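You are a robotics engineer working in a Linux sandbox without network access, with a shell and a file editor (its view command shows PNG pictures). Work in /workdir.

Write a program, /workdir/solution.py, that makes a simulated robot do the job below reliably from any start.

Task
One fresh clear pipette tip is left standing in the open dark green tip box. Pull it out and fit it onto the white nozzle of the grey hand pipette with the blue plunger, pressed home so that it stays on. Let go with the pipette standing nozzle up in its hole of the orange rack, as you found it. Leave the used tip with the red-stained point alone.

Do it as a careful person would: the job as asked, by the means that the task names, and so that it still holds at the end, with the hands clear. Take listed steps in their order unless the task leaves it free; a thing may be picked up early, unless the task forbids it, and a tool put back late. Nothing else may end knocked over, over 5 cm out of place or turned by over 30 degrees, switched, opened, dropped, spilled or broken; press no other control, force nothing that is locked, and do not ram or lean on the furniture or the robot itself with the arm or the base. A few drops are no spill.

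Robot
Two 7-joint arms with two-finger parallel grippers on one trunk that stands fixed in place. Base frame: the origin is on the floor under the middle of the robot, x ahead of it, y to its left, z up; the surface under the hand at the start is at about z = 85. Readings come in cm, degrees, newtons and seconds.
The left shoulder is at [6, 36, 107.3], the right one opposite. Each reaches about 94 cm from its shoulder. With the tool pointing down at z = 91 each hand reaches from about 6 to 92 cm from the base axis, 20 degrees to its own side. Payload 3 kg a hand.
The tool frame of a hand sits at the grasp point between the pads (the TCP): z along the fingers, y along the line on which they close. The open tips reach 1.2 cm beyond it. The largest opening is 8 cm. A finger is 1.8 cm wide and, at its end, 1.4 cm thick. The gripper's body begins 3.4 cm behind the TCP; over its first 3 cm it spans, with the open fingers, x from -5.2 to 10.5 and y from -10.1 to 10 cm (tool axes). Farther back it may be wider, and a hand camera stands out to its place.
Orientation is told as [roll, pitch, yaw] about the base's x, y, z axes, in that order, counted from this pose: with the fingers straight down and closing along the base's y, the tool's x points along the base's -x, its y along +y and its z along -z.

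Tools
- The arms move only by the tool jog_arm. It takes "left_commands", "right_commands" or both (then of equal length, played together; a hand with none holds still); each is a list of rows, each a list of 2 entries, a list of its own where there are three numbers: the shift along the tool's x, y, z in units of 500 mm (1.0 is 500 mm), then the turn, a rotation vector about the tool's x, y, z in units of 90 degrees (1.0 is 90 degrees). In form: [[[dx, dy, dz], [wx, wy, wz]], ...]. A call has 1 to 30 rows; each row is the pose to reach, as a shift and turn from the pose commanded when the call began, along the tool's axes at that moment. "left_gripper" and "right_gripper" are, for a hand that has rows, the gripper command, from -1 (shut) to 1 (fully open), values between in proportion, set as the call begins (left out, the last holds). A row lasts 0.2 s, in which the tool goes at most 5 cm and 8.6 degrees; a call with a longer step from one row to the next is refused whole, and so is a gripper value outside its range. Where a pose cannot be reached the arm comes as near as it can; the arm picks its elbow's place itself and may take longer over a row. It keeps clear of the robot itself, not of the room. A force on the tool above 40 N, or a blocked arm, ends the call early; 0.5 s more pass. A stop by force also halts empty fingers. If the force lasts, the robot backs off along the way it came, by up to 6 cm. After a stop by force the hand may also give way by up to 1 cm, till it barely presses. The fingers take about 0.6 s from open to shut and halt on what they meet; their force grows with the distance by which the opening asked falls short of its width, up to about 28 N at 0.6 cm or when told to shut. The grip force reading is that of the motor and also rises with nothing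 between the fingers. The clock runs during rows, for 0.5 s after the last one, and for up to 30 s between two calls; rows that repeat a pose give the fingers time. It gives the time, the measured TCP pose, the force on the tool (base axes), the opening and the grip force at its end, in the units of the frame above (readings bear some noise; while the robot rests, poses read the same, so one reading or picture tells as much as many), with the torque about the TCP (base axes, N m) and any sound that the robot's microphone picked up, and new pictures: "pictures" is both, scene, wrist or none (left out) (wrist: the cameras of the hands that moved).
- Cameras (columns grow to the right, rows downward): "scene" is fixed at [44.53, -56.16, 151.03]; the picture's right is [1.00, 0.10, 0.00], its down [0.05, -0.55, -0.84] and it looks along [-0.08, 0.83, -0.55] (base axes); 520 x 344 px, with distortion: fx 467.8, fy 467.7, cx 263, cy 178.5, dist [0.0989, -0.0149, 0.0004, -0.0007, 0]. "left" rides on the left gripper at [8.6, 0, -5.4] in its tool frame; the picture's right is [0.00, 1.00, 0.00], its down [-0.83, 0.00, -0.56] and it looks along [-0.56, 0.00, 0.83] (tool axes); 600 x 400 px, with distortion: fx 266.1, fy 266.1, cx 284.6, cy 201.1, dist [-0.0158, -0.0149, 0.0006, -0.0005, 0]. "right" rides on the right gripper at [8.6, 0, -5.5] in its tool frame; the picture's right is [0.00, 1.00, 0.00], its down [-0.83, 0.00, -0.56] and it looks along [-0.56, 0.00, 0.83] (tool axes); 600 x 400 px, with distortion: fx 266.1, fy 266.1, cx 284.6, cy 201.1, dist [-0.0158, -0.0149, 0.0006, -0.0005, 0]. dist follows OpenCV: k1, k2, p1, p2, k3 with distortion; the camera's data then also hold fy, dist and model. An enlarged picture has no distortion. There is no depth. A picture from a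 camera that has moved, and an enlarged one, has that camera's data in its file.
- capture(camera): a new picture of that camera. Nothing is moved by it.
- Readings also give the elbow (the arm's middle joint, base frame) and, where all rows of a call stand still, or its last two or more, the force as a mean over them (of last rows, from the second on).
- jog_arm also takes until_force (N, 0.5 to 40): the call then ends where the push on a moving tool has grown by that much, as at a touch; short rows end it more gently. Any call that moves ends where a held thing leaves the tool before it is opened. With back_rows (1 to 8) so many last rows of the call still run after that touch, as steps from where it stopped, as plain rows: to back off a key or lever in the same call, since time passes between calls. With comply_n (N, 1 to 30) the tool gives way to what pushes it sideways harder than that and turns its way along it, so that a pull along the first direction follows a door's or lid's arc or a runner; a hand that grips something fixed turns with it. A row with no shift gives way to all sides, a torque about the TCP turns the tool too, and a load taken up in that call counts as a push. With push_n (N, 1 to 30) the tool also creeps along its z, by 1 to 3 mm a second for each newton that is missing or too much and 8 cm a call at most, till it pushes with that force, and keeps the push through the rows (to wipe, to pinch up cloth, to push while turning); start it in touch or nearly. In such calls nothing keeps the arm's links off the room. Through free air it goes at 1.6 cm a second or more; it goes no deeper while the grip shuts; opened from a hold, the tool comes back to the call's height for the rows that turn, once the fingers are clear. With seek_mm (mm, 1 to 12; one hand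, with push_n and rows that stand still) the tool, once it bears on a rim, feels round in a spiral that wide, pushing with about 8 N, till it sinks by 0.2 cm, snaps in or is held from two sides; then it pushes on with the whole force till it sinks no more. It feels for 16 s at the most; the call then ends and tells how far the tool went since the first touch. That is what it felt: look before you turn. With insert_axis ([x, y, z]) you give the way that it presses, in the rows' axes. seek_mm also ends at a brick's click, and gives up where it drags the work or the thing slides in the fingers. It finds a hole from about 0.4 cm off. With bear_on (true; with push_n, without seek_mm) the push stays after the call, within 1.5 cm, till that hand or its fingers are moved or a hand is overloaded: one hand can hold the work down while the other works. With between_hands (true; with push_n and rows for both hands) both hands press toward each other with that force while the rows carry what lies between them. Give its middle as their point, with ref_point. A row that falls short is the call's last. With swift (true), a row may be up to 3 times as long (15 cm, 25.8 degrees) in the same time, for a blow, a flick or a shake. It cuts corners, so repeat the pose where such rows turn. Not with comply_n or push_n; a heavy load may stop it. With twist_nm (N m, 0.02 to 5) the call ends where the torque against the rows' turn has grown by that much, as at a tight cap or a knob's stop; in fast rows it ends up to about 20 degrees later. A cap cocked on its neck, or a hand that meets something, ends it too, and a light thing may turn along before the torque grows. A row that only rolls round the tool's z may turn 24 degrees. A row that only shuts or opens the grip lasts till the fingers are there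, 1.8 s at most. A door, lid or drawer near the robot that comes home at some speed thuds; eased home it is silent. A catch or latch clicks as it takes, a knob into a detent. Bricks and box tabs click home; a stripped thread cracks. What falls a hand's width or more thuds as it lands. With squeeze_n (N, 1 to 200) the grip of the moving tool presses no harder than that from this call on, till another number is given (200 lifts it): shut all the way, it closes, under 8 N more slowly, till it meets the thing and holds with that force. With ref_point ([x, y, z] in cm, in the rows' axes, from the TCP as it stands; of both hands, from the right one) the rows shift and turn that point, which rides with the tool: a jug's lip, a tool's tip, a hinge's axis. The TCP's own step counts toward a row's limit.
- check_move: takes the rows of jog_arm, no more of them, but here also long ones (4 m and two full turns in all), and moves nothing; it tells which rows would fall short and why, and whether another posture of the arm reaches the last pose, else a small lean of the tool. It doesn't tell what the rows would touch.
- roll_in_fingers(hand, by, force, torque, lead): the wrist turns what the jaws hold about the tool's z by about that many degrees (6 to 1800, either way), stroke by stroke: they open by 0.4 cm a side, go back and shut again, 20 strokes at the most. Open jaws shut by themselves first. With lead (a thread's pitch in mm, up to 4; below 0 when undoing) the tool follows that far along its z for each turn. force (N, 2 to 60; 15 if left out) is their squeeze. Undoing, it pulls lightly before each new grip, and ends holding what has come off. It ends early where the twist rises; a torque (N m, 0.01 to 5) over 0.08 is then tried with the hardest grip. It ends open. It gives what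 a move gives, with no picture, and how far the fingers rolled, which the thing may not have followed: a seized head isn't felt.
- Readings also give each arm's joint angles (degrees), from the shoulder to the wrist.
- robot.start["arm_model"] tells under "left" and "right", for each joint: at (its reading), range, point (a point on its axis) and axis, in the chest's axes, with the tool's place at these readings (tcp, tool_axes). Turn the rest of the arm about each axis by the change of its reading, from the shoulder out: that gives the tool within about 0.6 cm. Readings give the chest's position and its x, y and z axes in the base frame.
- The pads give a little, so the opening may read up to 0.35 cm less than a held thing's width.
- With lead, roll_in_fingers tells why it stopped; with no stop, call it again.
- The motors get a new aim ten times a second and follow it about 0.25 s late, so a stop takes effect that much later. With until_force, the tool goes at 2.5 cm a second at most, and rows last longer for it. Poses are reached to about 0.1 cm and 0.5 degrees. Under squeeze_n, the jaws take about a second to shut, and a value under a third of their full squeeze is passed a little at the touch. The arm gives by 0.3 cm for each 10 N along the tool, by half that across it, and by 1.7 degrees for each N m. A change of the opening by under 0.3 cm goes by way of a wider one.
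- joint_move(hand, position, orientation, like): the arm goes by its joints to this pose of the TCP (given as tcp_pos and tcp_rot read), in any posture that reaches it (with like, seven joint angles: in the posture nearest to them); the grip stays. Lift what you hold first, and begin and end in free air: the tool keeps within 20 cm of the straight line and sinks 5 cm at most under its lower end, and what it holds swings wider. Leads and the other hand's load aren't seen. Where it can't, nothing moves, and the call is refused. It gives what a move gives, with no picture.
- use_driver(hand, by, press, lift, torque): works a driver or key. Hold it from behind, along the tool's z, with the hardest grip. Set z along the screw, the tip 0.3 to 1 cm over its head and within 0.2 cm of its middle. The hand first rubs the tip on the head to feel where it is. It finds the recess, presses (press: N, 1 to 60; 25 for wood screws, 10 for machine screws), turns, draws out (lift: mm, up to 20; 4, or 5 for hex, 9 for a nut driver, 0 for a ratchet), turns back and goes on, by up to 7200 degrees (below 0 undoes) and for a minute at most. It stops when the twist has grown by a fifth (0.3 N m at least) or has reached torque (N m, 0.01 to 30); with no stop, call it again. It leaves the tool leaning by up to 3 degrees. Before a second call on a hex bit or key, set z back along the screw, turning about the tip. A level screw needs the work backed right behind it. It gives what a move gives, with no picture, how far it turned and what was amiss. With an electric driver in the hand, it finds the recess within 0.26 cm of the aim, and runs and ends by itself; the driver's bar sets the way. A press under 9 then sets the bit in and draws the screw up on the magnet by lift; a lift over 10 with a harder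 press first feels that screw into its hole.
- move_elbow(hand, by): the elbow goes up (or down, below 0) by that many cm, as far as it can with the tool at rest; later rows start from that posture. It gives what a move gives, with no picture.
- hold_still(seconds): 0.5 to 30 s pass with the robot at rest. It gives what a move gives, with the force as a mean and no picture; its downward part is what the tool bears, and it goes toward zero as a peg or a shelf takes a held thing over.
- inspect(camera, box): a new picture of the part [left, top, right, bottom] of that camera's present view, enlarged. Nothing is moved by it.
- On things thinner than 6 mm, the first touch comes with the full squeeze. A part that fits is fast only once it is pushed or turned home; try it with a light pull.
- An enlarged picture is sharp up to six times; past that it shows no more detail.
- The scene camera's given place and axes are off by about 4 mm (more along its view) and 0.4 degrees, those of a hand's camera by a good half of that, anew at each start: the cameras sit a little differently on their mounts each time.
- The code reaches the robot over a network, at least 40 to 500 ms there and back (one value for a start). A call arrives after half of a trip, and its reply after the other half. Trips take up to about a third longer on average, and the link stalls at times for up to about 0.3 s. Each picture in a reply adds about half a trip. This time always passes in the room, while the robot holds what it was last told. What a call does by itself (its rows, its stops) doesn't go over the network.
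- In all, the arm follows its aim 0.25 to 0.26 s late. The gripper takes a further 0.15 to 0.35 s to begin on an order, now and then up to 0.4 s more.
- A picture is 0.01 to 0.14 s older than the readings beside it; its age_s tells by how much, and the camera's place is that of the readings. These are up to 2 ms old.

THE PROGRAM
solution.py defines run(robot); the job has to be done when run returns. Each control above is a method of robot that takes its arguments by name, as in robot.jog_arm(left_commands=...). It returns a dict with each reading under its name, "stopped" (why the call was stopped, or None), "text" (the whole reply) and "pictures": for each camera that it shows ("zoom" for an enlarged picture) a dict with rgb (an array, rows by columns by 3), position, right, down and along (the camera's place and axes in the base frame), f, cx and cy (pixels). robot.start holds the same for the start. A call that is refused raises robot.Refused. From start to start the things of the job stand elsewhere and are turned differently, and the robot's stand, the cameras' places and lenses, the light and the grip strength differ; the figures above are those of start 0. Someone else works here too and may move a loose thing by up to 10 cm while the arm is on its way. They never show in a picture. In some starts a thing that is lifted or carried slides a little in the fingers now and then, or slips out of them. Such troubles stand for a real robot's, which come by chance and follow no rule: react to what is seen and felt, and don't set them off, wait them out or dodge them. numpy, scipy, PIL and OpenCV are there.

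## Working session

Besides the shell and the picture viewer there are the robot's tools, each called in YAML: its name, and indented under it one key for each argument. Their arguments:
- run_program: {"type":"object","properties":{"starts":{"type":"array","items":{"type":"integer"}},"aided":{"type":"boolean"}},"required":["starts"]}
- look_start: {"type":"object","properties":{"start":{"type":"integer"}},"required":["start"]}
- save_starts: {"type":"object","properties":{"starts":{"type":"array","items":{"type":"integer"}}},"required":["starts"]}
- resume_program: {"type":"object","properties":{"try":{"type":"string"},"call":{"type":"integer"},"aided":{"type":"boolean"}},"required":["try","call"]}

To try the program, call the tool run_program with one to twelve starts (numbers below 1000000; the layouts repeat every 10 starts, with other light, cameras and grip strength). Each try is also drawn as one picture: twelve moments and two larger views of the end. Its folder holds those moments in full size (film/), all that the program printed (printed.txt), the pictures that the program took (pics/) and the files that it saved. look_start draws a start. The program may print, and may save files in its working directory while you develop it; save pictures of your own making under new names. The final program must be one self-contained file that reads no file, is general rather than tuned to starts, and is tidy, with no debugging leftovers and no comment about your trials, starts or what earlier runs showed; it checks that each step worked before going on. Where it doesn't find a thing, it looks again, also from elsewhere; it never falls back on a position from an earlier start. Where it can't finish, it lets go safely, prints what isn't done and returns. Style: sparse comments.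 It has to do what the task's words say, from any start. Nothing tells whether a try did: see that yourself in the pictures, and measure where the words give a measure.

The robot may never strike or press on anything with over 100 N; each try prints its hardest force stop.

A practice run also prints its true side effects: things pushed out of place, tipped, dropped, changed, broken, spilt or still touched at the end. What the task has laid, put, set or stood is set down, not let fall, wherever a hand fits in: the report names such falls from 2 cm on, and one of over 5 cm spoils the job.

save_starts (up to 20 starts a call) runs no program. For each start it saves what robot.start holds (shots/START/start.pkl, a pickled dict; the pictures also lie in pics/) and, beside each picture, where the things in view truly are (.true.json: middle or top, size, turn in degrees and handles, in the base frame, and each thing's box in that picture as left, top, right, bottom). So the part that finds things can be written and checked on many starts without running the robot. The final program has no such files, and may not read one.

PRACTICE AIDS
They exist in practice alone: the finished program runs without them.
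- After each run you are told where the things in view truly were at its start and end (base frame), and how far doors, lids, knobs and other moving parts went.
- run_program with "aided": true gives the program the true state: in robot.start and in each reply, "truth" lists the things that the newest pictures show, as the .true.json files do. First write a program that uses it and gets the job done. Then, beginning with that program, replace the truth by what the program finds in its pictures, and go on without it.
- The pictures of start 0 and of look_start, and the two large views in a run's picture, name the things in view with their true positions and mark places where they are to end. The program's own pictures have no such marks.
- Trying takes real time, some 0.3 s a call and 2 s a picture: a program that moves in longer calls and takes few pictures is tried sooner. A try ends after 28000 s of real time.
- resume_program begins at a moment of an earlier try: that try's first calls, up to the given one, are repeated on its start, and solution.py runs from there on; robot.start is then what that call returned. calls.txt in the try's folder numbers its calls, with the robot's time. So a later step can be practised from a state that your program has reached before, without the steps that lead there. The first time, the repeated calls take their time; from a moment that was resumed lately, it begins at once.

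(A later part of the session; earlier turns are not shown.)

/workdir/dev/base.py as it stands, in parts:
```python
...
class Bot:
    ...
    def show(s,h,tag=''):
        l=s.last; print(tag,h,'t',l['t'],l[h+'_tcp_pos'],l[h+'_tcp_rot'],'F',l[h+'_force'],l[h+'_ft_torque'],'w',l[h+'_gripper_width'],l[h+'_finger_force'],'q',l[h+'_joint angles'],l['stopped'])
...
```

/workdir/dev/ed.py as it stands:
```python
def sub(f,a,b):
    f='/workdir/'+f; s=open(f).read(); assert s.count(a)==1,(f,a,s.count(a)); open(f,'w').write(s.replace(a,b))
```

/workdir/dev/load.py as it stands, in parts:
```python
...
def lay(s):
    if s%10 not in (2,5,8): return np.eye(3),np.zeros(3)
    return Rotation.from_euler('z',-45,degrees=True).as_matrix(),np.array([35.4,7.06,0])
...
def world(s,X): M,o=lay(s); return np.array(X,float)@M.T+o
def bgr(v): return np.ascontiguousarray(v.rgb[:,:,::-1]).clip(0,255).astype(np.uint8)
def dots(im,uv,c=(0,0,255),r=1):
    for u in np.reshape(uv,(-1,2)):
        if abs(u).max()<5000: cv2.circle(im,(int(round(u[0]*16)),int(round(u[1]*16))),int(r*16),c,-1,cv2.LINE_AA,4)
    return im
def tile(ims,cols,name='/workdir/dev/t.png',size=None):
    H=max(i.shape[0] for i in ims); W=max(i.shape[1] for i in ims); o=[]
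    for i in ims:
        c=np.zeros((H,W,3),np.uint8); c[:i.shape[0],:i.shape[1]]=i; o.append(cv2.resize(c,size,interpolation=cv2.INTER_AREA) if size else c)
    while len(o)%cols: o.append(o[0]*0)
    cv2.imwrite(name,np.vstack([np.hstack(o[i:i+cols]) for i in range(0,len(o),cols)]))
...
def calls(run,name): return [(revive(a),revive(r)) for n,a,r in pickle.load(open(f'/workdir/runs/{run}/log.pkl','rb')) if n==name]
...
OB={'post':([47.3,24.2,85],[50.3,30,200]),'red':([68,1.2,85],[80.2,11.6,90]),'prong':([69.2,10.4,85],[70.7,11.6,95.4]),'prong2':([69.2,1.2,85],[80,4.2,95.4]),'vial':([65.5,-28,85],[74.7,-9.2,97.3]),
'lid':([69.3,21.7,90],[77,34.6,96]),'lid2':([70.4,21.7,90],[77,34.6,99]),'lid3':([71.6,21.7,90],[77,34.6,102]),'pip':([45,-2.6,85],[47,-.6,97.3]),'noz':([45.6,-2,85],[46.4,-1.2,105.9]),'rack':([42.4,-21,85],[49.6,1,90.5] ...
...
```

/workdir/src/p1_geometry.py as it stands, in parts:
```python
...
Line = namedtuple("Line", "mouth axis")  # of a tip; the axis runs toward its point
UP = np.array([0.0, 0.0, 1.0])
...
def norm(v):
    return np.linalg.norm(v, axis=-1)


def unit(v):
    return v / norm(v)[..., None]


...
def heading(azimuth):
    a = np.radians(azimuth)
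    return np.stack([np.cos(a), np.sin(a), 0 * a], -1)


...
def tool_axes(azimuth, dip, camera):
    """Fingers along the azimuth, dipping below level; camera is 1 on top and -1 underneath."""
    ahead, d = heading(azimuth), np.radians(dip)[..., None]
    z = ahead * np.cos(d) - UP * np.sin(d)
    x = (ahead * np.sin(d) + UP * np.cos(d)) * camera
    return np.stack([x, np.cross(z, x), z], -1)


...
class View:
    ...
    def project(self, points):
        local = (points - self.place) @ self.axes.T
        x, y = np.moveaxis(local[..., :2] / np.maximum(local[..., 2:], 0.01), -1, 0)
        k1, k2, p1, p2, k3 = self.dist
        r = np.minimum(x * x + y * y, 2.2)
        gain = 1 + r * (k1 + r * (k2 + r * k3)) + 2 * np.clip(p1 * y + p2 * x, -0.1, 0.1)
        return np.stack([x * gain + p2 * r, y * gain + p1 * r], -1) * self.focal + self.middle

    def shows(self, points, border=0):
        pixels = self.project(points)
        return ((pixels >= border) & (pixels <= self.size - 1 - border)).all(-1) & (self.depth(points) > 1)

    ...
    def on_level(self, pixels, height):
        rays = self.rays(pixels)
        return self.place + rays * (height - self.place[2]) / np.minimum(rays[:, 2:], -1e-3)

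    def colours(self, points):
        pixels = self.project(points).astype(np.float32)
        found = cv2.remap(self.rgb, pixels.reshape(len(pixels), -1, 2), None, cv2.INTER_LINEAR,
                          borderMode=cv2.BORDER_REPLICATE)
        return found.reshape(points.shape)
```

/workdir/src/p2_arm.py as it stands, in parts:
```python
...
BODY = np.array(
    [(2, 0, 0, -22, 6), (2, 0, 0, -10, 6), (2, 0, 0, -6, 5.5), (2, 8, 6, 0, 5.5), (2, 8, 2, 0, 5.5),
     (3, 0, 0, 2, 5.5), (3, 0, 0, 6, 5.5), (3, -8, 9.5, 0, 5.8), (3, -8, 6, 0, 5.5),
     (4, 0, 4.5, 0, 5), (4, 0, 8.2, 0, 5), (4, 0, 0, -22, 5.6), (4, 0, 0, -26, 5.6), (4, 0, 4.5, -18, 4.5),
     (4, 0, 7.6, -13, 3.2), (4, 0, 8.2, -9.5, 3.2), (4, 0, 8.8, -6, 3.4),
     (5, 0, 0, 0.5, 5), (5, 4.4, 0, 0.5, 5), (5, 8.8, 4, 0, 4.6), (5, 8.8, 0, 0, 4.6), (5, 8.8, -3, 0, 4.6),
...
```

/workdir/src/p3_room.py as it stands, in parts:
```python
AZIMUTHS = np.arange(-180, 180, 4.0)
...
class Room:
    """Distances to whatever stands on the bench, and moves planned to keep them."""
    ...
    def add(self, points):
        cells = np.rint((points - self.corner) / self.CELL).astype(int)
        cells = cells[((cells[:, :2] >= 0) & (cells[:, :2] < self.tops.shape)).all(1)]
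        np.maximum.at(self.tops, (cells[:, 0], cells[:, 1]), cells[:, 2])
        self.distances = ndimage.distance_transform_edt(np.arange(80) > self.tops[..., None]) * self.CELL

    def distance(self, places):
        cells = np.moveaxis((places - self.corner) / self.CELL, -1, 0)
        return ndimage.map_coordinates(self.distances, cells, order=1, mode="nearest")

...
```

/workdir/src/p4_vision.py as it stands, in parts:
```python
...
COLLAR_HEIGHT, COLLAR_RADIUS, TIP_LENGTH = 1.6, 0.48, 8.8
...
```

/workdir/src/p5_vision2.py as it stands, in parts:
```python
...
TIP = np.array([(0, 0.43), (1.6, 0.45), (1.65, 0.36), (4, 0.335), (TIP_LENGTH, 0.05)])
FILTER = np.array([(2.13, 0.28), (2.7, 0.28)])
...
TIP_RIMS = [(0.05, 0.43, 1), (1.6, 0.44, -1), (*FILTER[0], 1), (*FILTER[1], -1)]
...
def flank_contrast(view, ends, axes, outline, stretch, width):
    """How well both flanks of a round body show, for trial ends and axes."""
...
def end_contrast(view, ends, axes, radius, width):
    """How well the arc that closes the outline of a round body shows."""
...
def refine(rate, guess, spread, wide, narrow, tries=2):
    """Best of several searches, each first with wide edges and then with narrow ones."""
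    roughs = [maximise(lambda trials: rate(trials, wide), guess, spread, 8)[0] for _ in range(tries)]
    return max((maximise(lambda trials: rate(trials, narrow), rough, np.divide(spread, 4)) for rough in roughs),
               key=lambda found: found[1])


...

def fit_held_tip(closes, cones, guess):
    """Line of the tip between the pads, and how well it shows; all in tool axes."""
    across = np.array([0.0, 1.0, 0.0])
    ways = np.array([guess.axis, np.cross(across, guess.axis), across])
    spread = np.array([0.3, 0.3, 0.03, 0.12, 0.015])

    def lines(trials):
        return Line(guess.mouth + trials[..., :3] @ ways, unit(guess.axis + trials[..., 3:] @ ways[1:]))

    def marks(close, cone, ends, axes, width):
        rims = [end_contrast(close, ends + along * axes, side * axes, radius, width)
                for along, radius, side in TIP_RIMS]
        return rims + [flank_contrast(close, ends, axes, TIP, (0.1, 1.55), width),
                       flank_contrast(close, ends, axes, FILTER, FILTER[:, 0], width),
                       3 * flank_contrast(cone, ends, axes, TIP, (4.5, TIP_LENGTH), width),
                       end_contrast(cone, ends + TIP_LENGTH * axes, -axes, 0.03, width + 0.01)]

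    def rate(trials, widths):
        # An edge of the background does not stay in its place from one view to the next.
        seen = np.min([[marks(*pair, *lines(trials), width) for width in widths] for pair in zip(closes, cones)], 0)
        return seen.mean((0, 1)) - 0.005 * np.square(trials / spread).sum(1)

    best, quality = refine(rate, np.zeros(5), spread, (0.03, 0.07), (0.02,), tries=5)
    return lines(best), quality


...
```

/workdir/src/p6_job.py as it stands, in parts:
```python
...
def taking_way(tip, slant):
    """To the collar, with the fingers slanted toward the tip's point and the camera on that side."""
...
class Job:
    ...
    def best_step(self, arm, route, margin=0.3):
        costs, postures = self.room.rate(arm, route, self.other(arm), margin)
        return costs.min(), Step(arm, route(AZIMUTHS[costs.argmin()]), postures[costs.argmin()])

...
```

View /workdir/dev/t.png

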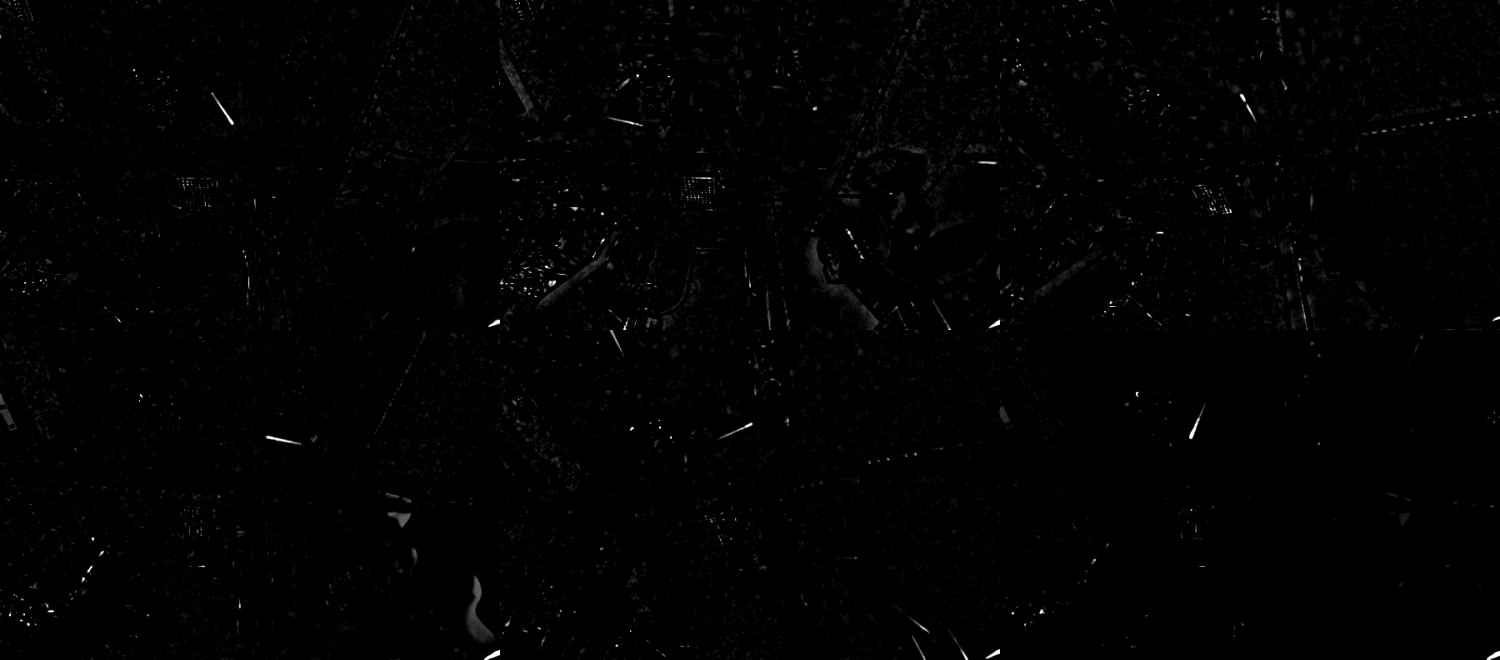

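```bash
cd /workdir; cat > src/p5b_loose.py <<'E'
def paler(before, after, level):
    """The later view, showing from 0 to 1 how much each pixel has gained in blue."""
    was = before.colours(after.on_level(np.indices(after.size).T, level).reshape(after.rgb.shape))
    was, now = (np.log(cv2.GaussianBlur(rgb[..., 2], (0, 0), 0.7) + 30) for rgb in (was, after.rgb))
    was += cv2.GaussianBlur(np.clip(now - was, -0.1, 0.1), (0, 0), 10)
    view = copy(after)
    view.rgb = np.dstack([np.clip(10 * (now - cv2.dilate(was, np.ones((3, 3)))), 0, 1)] * 3)
    return view


def new_streaks(before, after, bench):
    """Lines along which the later views agree on something pale that the earlier ones did not show."""
    views = [paler(*pair, bench + 2) for pair in zip(before, after)]

    def gain(points):
        return np.mean([np.sqrt(view.colours(points)[..., 0]) * view.shows(points, 3) for view in views], 0)

    main = views[-1]
    pixels = np.indices(main.size).T.reshape(-1, 2)[np.argsort(-main.rgb[..., 0], None)[:8000]]
    spots = np.stack([main.on_level(pixels, bench + height) for height in np.arange(0.4, 14, 0.7)], 1)
    gains = gain(spots) * (norm(spots - main.place) < 90)
    spots = spots.reshape(-1, 3)[np.argsort(-gains, None)[:2000]]
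    axes = heading(np.arange(0, 180, 7.5))
    streaks = spots[:, None, None] + np.linspace(-3.5, 3.5, 8)[:, None] * axes[:, None]
    aside = 1.2 * np.cross(UP, axes)[:, None]
    rates = (gain(streaks) - np.maximum(gain(streaks + aside), gain(streaks - aside))).mean(2)
    found = []
    while len(found) < 3 and rates.max() > 0.2:
        spot, axis = np.unravel_index(rates.argmax(), rates.shape)
        found.append(Line(spots[spot] - TIP_LENGTH / 2 * axes[axis], axes[axis]))
        if DEBUG: print('   rate %.2f' % rates.max(), spots[spot], axes[axis])
        rates[norm(spots - spots[spot]) < 6] = 0
    return found


def fit_loose_tip(views, guess):
    """The unstained tip that lies along the guess, either way round; or None."""
    middle = guess.mouth + TIP_LENGTH / 2 * guess.axis
    side = unit(np.cross(UP, guess.axis))
    ways = np.array([guess.axis, side, unit(middle - views[0].place), side, UP])
    spread = np.array([1, 0.25, 0.6, 0.08, 0.15])

    def lines(trials, axis):
        axes = unit(axis + trials[..., 3:] @ ways[3:])
        return Line(middle + trials[..., :3] @ ways[:3] - TIP_LENGTH / 2 * axes, axes)

    def fit(axis):
        def rate(trials, widths):
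            return np.mean([tip_marks(view, view, *lines(trials, axis), width) for view in views for width in widths], (0, 1))

        best, quality = refine(rate, np.zeros(5), spread, (0.12,), (0.05,), tries=3)
        return quality, lines(best, axis)

    fits = [fit(guess.axis), fit(-guess.axis)]
    quality, tip = max(fits, key=lambda found: found[0])
    if DEBUG: print('   fit', np.array([f[0] for f in fits]), tip.mouth + 4.4 * tip.axis, tip.axis)
    return tip if quality > 0.7 else None


DEBUG = 1
E
python - <<'E'
exec(open('/workdir/dev/ed.py').read())
sub('/workdir/src/p5_vision2.py','''    def marks(close, cone, ends, axes, width):
        rims = [end_contrast(close, ends + along * axes, side * axes, radius, width)
                for along, radius, side in TIP_RIMS]
        return rims + [flank_contrast(close, ends, axes, TIP, (0.1, 1.55), width),
                       flank_contrast(close, ends, axes, FILTER, FILTER[:, 0], width),
                       3 * flank_contrast(cone, ends, axes, TIP, (4.5, TIP_LENGTH), width),
                       end_contrast(cone, ends + TIP_LENGTH * axes, -axes, 0.03, width + 0.01)]

''','')
sub('/workdir/src/p5_vision2.py','''def fit_held_tip(''','''def tip_marks(close, cone, ends, axes, width):
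    """How well each edge of a tip shows, in a view of its collar and one of its cone."""
    rims = [end_contrast(close, ends + along * axes, side * axes, radius, width) for along, radius, side in TIP_RIMS]
    return rims + [flank_contrast(close, ends, axes, TIP, (0.1, 1.55), width),
                   flank_contrast(close, ends, axes, FILTER, FILTER[:, 0], width),
                   3 * flank_contrast(cone, ends, axes, TIP, (4.5, TIP_LENGTH), width),
                   end_contrast(cone, ends + TIP_LENGTH * axes, -axes, 0.03, width + 0.01)]


def fit_held_tip(''')
sub('/workdir/src/p5_vision2.py','''        seen = np.min([[marks(*pair, *lines(trials), width) for width in widths] for pair in zip(closes, cones)], 0)
''','''        seen = np.min([[tip_marks(*pair, *lines(trials), width) for width in widths]
                       for pair in zip(closes, cones)], 0)
''')
E
ls src; cat > dev/t_i.py <<'E'
exec(open('/workdir/dev/load.py').read())
ims=[]
for s in (0,1,2,4,5,7,13,15):
    (b,a,z),r=calls(f'023_start{s}','new_streaks')[0]
    print(s,'true',r[0].mouth+4.4*r[0].axis)
    t=time.time(); f=new_streaks(b,a,z); 
    (vs,g),r=calls(f'023_start{s}','fit_loose_tip')[0]
    tip=fit_loose_tip(vs,f[0]);print( '   %.1fs'%(time.time()-t))
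    fit_loose_tip(vs,Line(f[0].mouth+np.cross(UP,f[0].axis)*2.5,f[0].axis))
    im=bgr(vs[0])
    if tip: dots(im,vs[0].project(tip.mouth+np.array([0,1.6,2.13,2.7,8.8])[:,None]*tip.axis),r=2)
    ims.append(im)
    st=[x[0][0] for x in calls(f'023_start{s}','stereo')]
    for k in (0,1): print('  home',k); new_streaks(st[k],st[k+3],z)
tile(ims,3,size=(500,330))
E
python dev/t_i.py
```

```text
p1_geometry.py
p2_arm.py
p3_room.py
p4_vision.py
p5_vision2.py
p5b_loose.py
p6_job.py
0 true [58.5  8.7 85.3]
   rate 0.91 [58.23  8.92 85.5 ] [-0.5   0.87  0.  ]
   rate 0.35 [58.64  5.48 90.4 ] [-0.5   0.87  0.  ]
   rate 0.25 [64.84 22.93 93.2 ] [1. 0. 0.]Traceback (most recent call last):
  File "<stdin>", line 2, in <module>
  File "<string>", line 2, in sub
FileNotFoundError: [Errno 2] No such file or directory: '/workdir//workdir/src/p5_vision2.py'
Traceback (most recent call last):
  File "/workdir/dev/t_i.py", line 8, in <module>
    tip=fit_loose_tip(vs,f[0]);print( '   %.1fs'%(time.time()-t))
  File "<string>", line 736, in fit_loose_tip
  File "<string>", line 733, in fit
  File "<string>", line 622, in refine
  File "<string>", line 64, in maximise
  File "<string>", line 622, in <lambda>
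  File "<string>", line 731, in rate
NameError: name 'tip_marks' is not defined
```

```bash
cd /workdir; mv src/p5_vision2.py src/p5a_vision2.py; python - <<'E'
exec(open('/workdir/dev/ed.py').read())
f='src/p5a_vision2.py'
sub(f,'''    def marks(close, cone, ends, axes, width):
        rims = [end_contrast(close, ends + along * axes, side * axes, radius, width)
                for along, radius, side in TIP_RIMS]
        return rims + [flank_contrast(close, ends, axes, TIP, (0.1, 1.55), width),
                       flank_contrast(close, ends, axes, FILTER, FILTER[:, 0], width),
                       3 * flank_contrast(cone, ends, axes, TIP, (4.5, TIP_LENGTH), width),
                       end_contrast(cone, ends + TIP_LENGTH * axes, -axes, 0.03, width + 0.01)]

''','')
sub(f,'''def fit_held_tip(''','''def tip_marks(close, cone, ends, axes, width):
    """How well each edge of a tip shows, in a view of its collar and one of its cone."""
    rims = [end_contrast(close, ends + along * axes, side * axes, radius, width) for along, radius, side in TIP_RIMS]
    return rims + [flank_contrast(close, ends, axes, TIP, (0.1, 1.55), width),
                   flank_contrast(close, ends, axes, FILTER, FILTER[:, 0], width),
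                   3 * flank_contrast(cone, ends, axes, TIP, (4.5, TIP_LENGTH), width),
                   end_contrast(cone, ends + TIP_LENGTH * axes, -axes, 0.03, width + 0.01)]


def fit_held_tip(''')
sub(f,'''        seen = np.min([[marks(*pair, *lines(trials), width) for width in widths] for pair in zip(closes, cones)], 0)
''','''        seen = np.min([[tip_marks(*pair, *lines(trials), width) for width in widths]
                       for pair in zip(closes, cones)], 0)
''')
E
python dev/t_i.py
```

```text
0 true [58.5  8.7 85.3]
   rate 0.91 [58.23  8.92 85.5 ] [-0.5   0.87  0.  ]
   rate 0.35 [58.64  5.48 90.4 ] [-0.5   0.87  0.  ]
   rate 0.25 [64.84 22.93 93.2 ] [1. 0. 0.]
   fit [1.36 1.8 ] [58.37  8.64 85.27] [ 0.54 -0.84 -0.05]
   4.9s
   fit [0.98 0.84] [58.04  6.23 87.19] [-0.4   0.8   0.44]
  home 0
   rate 0.73 [57.94  8.64 85.5 ] [-0.5   0.87  0.  ]
   rate 0.39 [56.26  3.94 89.  ] [-0.5   0.87  0.  ]
  home 1
   rate 0.53 [57.82  8.86 85.5 ] [-0.5   0.87  0.  ]
   rate 0.26 [54.24 13.25 87.6 ] [-0.61  0.79  0.  ]
   rate 0.23 [103.81  18.89  98.1 ] [-0.99  0.13  0.  ]
1 true [81.8 12.7 85.3]
   rate 0.69 [81.19 12.37 85.5 ] [-0.97  0.26  0.  ]
   rate 0.30 [77.4  10.37 89.7 ] [-0.97  0.26  0.  ]
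   rate 0.27 [95.82 49.38 93.9 ] [0.61 0.79 0.  ]
   fit [1.31 1.68] [81.67 12.49 85.21] [ 0.98 -0.21 -0.06]
   4.5s
   fit [1.14 1.48] [76.83  9.73 86.73] [ 0.66 -0.04  0.75]
  home 0
   rate 0.22 [66.65 31.07 91.8 ] [0.71 0.71 0.  ]
  home 1
   rate 0.25 [84.03 12.92 98.8 ] [-0.92  0.38  0.  ]
2 true [ 78.8 -22.2  85.3]
   rate 0.83 [ 78.47 -22.86  85.3 ] [0.5  0.87 0.  ]
   rate 0.30 [ 75.74 -26.27  89.5 ] [0.5  0.87 0.  ]
   rate 0.23 [136.54 -57.52  88.8 ] [-0.97  0.26  0.  ]
   fit [1.65 0.97] [ 78.8  -22.17  85.32] [ 0.51  0.86 -0.05]
   4.7s
   fit [0.66 0.67] [ 68.28 -26.29  91.79] [-0.66 -0.47 -0.58]
  home 0
   rate 0.25 [ 78.7  -22.58  85.3 ] [0.38 0.92 0.  ]
   rate 0.20 [102.86 -22.41  93.7 ] [0.71 0.71 0.  ]
  home 1
   rate 0.38 [ 76.18 -19.99  87.4 ] [0.38 0.92 0.  ]
4 true [44.9  7.6 85.3]
   rate 0.88 [45.55  7.21 85.5 ] [-0.99  0.13  0.  ]
   rate 0.41 [48.22  4.92 90.4 ] [-0.99  0.13  0.  ]
   rate 0.29 [93.8  46.32 97.4 ] [0.5  0.87 0.  ]
   fit [1.72 1.15] [44.75  7.55 85.24] [-0.99  0.12 -0.04]
   4.7s
   fit [0.89 0.97] [44.76  3.52 86.6 ] [0.7  0.5  0.51]
  home 0
   rate 0.86 [45.06  7.28 85.5 ] [-0.99  0.13  0.  ]
   rate 0.40 [42.63  3.62 89.7 ] [1. 0. 0.]
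   rate 0.25 [ 87.8  -56.37  87.6 ] [0.99 0.13 0.  ]
  home 1
   rate 0.44 [45.11  7.43 85.5 ] [-0.99  0.13  0.  ]
5 true [ 78.8 -26.9  85.3]
   rate 0.65 [ 78.23 -26.96  85.3 ] [-0.87  0.5   0.  ]
   rate 0.24 [ 76.77 -28.6   90.9 ] [-0.87  0.5   0.  ]
   rate 0.21 [ 98.47 -14.78  88.8 ] [0.71 0.71 0.  ]
   fit [1.12 1.54] [ 78.71 -27.11  85.13] [ 0.85 -0.52 -0.03]
   4.7s
   fit [0.79 0.97] [ 72.89 -25.76  84.03] [ 0.95 -0.01  0.32]
  home 0
  home 1
7 true [ 52.   -1.3 118.8]
   rate 0.94 [64.33  5.95 85.5 ] [0.38 0.92 0.  ]
   rate 0.37 [63.14  2.56 90.4 ] [0.38 0.92 0.  ]
   fit [1.37 0.55] [ 53.32 -13.06 125.18] [ 0.28  0.83 -0.48]
   4.5s
   fit [0.71 0.49] [62.89  1.24 95.74] [0.51 0.85 0.14]
  home 0
   rate 0.82 [63.99  6.03 85.5 ] [0.38 0.92 0.  ]
   rate 0.63 [60.55  2.17 89.  ] [0.38 0.92 0.  ]
   rate 0.28 [ 91.86 -49.04  85.5 ] [1. 0. 0.]
  home 1
   rate 0.89 [63.81  5.91 85.5 ] [0.38 0.92 0.  ]
   rate 0.54 [60.19  8.24 89.7 ] [0.38 0.92 0.  ]
   rate 0.22 [65.37 30.   93.9 ] [1. 0. 0.]
13 true [42.7 -6.  90.8]
   rate 0.98 [43.62 -5.36 90.4 ] [0.79 0.61 0.  ]
   rate 0.43 [47.16 -5.14 95.3 ] [0.87 0.5  0.  ]
   fit [1.39 1.97] [42.82 -5.93 90.62] [-0.82 -0.57 -0.03]
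   4.4s
   fit [1.24 1.3 ] [43.72 -3.79 89.83] [-0.7  -0.71 -0.11]
  home 0
   rate 0.99 [43.65 -5.96 91.1 ] [0.79 0.61 0.  ]
   rate 0.69 [45.41 -2.86 86.2 ] [0.79 0.61 0.  ]
   rate 0.55 [40.12 -9.35 94.6 ] [0.79 0.61 0.  ]
  home 1
   rate 0.70 [42.85 -5.69 91.1 ] [0.87 0.5  0.  ]
   rate 0.50 [40.87 -1.65 95.3 ] [0.87 0.5  0.  ]
   rate 0.45 [45.87 -9.11 86.9 ] [0.87 0.5  0.  ]
15 true [ 83.8 -30.6  85.3]
   rate 0.86 [ 83.26 -30.75  85.5 ] [1. 0. 0.]
   rate 0.34 [ 79.51 -31.54  90.4 ] [1. 0. 0.]
   fit [1.59 1.14] [ 83.96 -30.6   85.19] [ 1.    0.02 -0.09]
   4.6s
   fit [0.79 0.88] [ 81.72 -28.4   85.92] [-0.96 -0.22 -0.18]
  home 0
   rate 0.23 [ 82.8  -30.95  85.5 ] [1. 0. 0.]
   rate 0.23 [100.95 -18.05  93.2 ] [1. 0. 0.]
  home 1
```

View /workdir/dev/t.png

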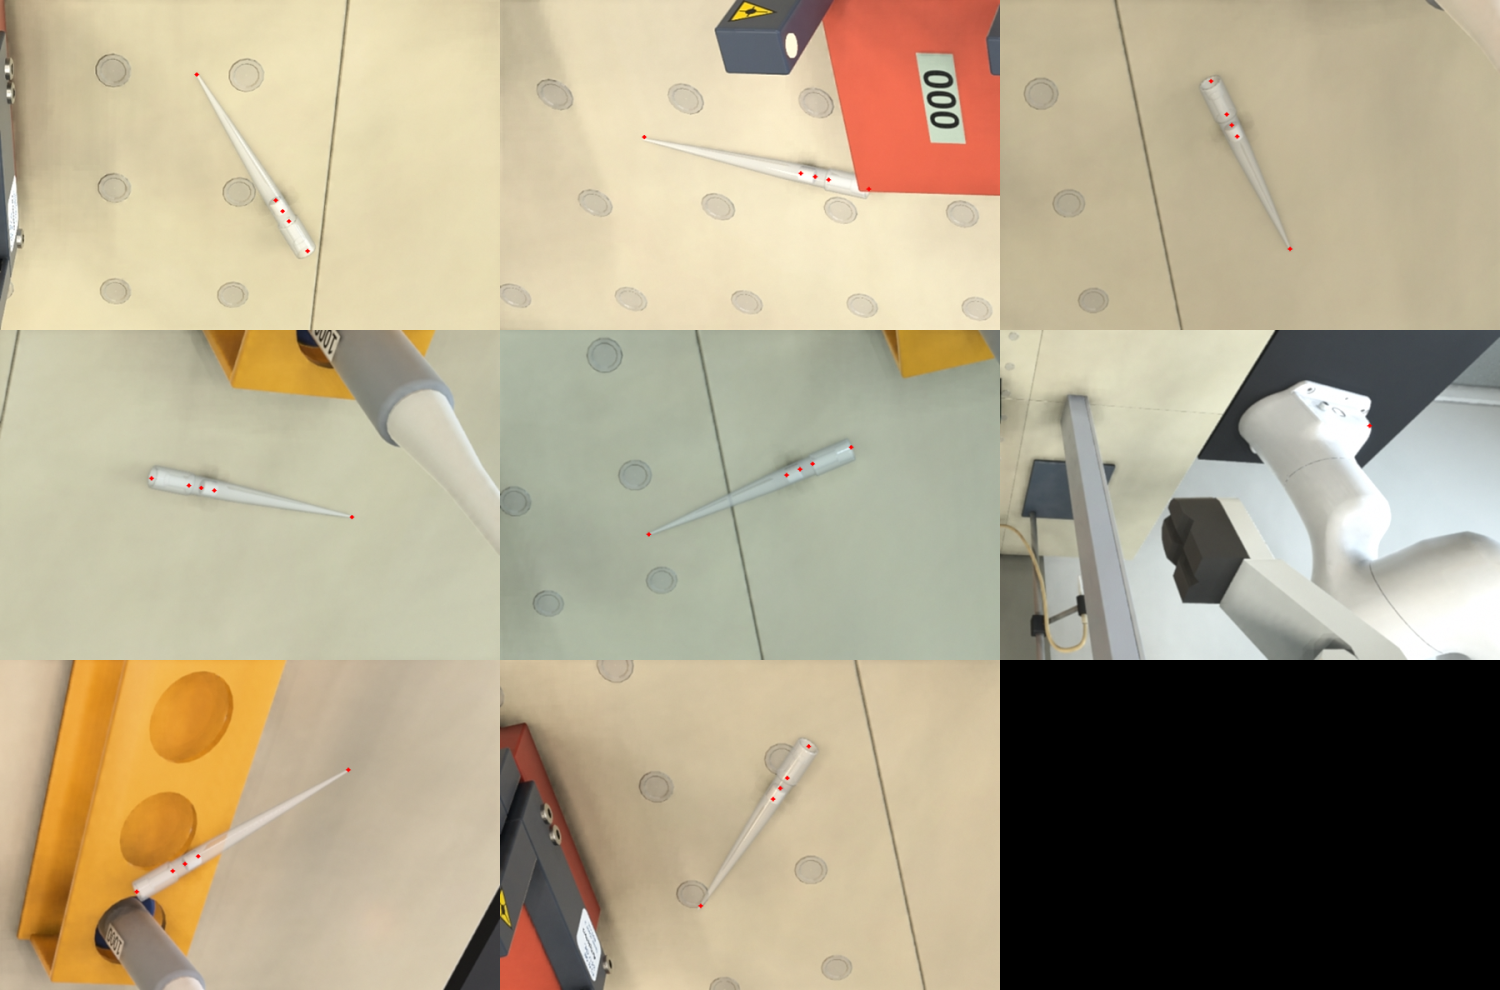

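```bash
cd /workdir; cat > dev/t_j.py <<'E'
exec(open('/workdir/dev/load.py').read())
class R: pass
def mkjob(s,run):
    r=R(); r.start=pickle.load(open(f'/workdir/shots/{s%20}/start.pkl','rb')); j=Job(r)
    a=calls(run,'room__init__')[1][0]; j.room=Room(a[1],a[2]); j.bench=a[2]
    pts=calls(run,'roomadd')[2][0][1]; j.room.add(pts); j.nozzle=pts[-1].astype(float)
    for arm,q in zip(j.arms,([18,-61,-5,136,-3,85,-4],[20,-61,-5,136,-3,85,-4])): arm.readings[arm.name+'_joint angles']=q; arm.home=arm.posture
    return j
def drops(n,seed=1):
    g=np.random.default_rng(seed); out=[]
    while len(out)<n:
        c=np.array([g.normal(57,7),g.normal(4,8),85.3]); a=heading(g.uniform(0,360)); P=c+np.linspace(-4.4,4.4,9)[:,None]*a
        if any(((P[:,:2]>np.array(lo[:2])-.5)&(P[:,:2]<np.array(hi[:2])+.5)).all(1).any() for lo,hi in [OB[k] for k in('post','red','vial','rack')]+[([60,21.8],[69.2,34.6])]): continue
        out.append((c,a))
    return out
def asline(s,c,a):
    ax=unit(lay(s)[0]@a-0.05*UP); return Line(world(s,c)-4.4*ax,ax)
if __name__=='__main__':
  for s,run in ((0,'023_start0'),(2,'023_start2')):
    j=mkjob(s,run); AZIMUTHS=np.arange(-180,180,90.)
    ok=0
    for c,a in drops(40):
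        t=asline(s,c,a); r=[[j.best_step(arm,taking_way(t,sl))[0] for arm in j.arms] for sl in (-10,10,25)]
        r=np.array(r); ok+=r.min()<1000
        print(c[:2].round(),round(np.degrees(np.arctan2(a[1],a[0]))),' '.join(''.join('#' if x>1000 else 'o' for x in y) for y in r),end=' | ')
    print('\nok',ok)
E
time python dev/t_j.py
```

```text
[59. 11.] 52 oo #o #o | [48. 11.] 152 ## ## ## | [53.  9.] -162 oo oo oo | [59.  4.] -166 oo ## ## | [52.  3.] 109 ## ## ## | [61.  4.] 145 ## ## ## | [52.  2.] -90 ## oo oo | [55. 14.] -7 oo ## ## | [54.  6.] -11 ## ## ## | [56. 21.] -136 ## ## ## | [54. 20.] -30 ## ## ## | [62. -0.] 165 ## ## ## | [58.  5.] -53 ## ## oo | [52.  3.] -58 ## oo oo | [56.  5.] -89 ## oo ## | [53.  9.] -114 ## oo oo | [59. -3.] -71 ## ## ## | [53. 11.] -52 oo o# ## | [55.  4.] -128 ## oo ## | [54.  6.] -70 #o o# ## | [45.  6.] 174 ## ## ## | [55. -2.] -148 ## oo oo | [59. 11.] -29 ## ## o# | [62.  6.] 76 ## ## oo | [49. 11.] -63 oo oo ## | [53.  4.] 114 ## ## ## | [60. 11.] 143 oo ## ## | [56.  2.] 152 #o oo ## | [47.  7.] 155 ## ## ## | [63.  3.] -68 ## ## ## | [66.  7.] 71 ## ## ## | [46. 18.] 92 ## ## oo | [52.  5.] -85 ## o# oo | [63.  4.] 135 ## ## ## | [52.  8.] 164 oo oo oo | [62. 16.] -98 ## ## ## | [40.  9.] 132 oo ## ## | [61.  1.] -75 ## ## ## | [56. -3.] -30 ## ## ## | [50.  4.] 28 ## ## ## | 
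ok 22
[59. 11.] 52 ## ## ## | [48. 11.] 152 o# ## ## | [53.  9.] -162 o# ## ## | [59.  4.] -166 o# ## ## | [52.  3.] 109 ## ## ## | [61.  4.] 145 ## ## ## | [52.  2.] -90 o# o# o# | [55. 14.] -7 ## ## ## | [54.  6.] -11 ## ## ## | [56. 21.] -136 ## ## ## | [54. 20.] -30 ## ## ## | [62. -0.] 165 ## ## ## | [58.  5.] -53 ## ## o# | [52.  3.] -58 ## ## o# | [56.  5.] -89 ## o# ## | [53.  9.] -114 o# ## ## | [59. -3.] -71 ## ## ## | [53. 11.] -52 o# o# ## | [55.  4.] -128 ## o# ## | [54.  6.] -70 ## o# ## | [45.  6.] 174 ## ## ## | [55. -2.] -148 ## o# o# | [59. 11.] -29 ## ## ## | [62.  6.] 76 ## ## o# | [49. 11.] -63 o# o# ## | [53.  4.] 114 ## ## ## | [60. 11.] 143 ## ## ## | [56.  2.] 152 ## o# ## | [47.  7.] 155 ## ## ## | [63.  3.] -68 ## ## ## | [66.  7.] 71 ## ## ## | [46. 18.] 92 ## ## o# | [52.  5.] -85 ## o# ## | [63.  4.] 135 ## ## ## | [52.  8.] 164 o# o# o# | [62. 16.] -98 ## ## ## | [40.  9.] 132 o# o# ## | [61.  1.] -75 ## ## ## | [56. -3.] -30 ## ## ## | [50.  4.] 28 ## ## ## | 
ok 19
real	1m13.163s
user	1m12.512s
sys	0m0.716s
```

```bash
cd /workdir; cat > dev/t_k.py <<'E'
__name__='x'
exec(open('/workdir/dev/t_j.py').read())
H=BODY[BODY[:,0]==6]
def clear(j,P,A):
    C=P[...,None,:]+H[:,1:4]@np.swapaxes(A,-1,-2); return (j.room.distance(C)-H[:,4]).min(-1)
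def fingers(j,P,A,half):
    F=np.array([(0,s*(half+.7),0.3,1.2) for s in(1,-1)]+[(0,s*(half+1.6),-2,1.4) for s in(1,-1)])
    C=P[...,None,:]+F[:,:3]@np.swapaxes(A,-1,-2); C[...,2]=np.maximum(C[...,2],j.bench+3); return (j.room.distance(C)-F[:,3]).min(-1)
for s,run in ((0,'023_start0'),(2,'023_start2')):
    j=mkjob(s,run); res=[]
    for c,a in drops(300):
        t=asline(s,c,a); az=np.degrees(np.arctan2(t.axis[1],t.axis[0])); r=[]
        sl=np.array([-15,-10,0,10,18,25,32.]); A=tool_axes(az+0*sl,90-sl,1); r.append(clear(j,t.mouth+.7*t.axis-.7*A[...,2],A).max()>.3)
        sl,sk=np.array(list(product([-15,-10,0,10,18,25,32.],[-20,-10,0,10,20]))).T; A=tool_axes(az+sk,90-sl,1); r.append(clear(j,t.mouth+.7*t.axis-.7*A[...,2],A).max()>.3)
        for skew in (0,20,30,45):
            al,fl,cam,dip,sk=np.array(list(product([.8,2,3,4,5,6],[0,180],[1,-1],[45,60,75,90],np.linspace(-skew,skew,7)))).T
            A=tool_axes(az+fl+sk,dip,cam[:,None]); P=t.mouth+al[:,None]*t.axis-.7*A[...,2]+.3*UP
            r.append(((clear(j,P,A)>.3)&(fingers(j,P,A,1.2+skew/60)>0)).any())
        al,fl,cam,dip,sk=np.array(list(product([3,4],[90,-90],[1,-1],[45,60,75,90,105,120],[-15,0,15]))).T
        A=tool_axes(az+fl+sk,dip,cam[:,None]); P=t.mouth+al[:,None]*t.axis-.7*A[...,2]+.3*UP+2*heading(az+fl)
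        r.append(((clear(j,P,A)>.3)&(fingers(j,P,A,1.5)>0)&(clear(j,P-6*heading(az+fl),A)>.3)).any())
        r+= [r[-1] or r[3]]
        res.append(r)
    print('direct, direct20, A0 A20 A30 A45 C C|A20',np.mean(res,0))
E
time python dev/t_k.py
```

```text
direct, direct20, A0 A20 A30 A45 C C|A20 [0.47 0.67 0.77 0.93 0.95 0.97 0.56 0.95]
direct, direct20, A0 A20 A30 A45 C C|A20 [0.49 0.69 0.79 0.94 0.97 0.97 0.59 0.96]
real	0m7.690s
user	0m7.091s
sys	0m0.763s
```

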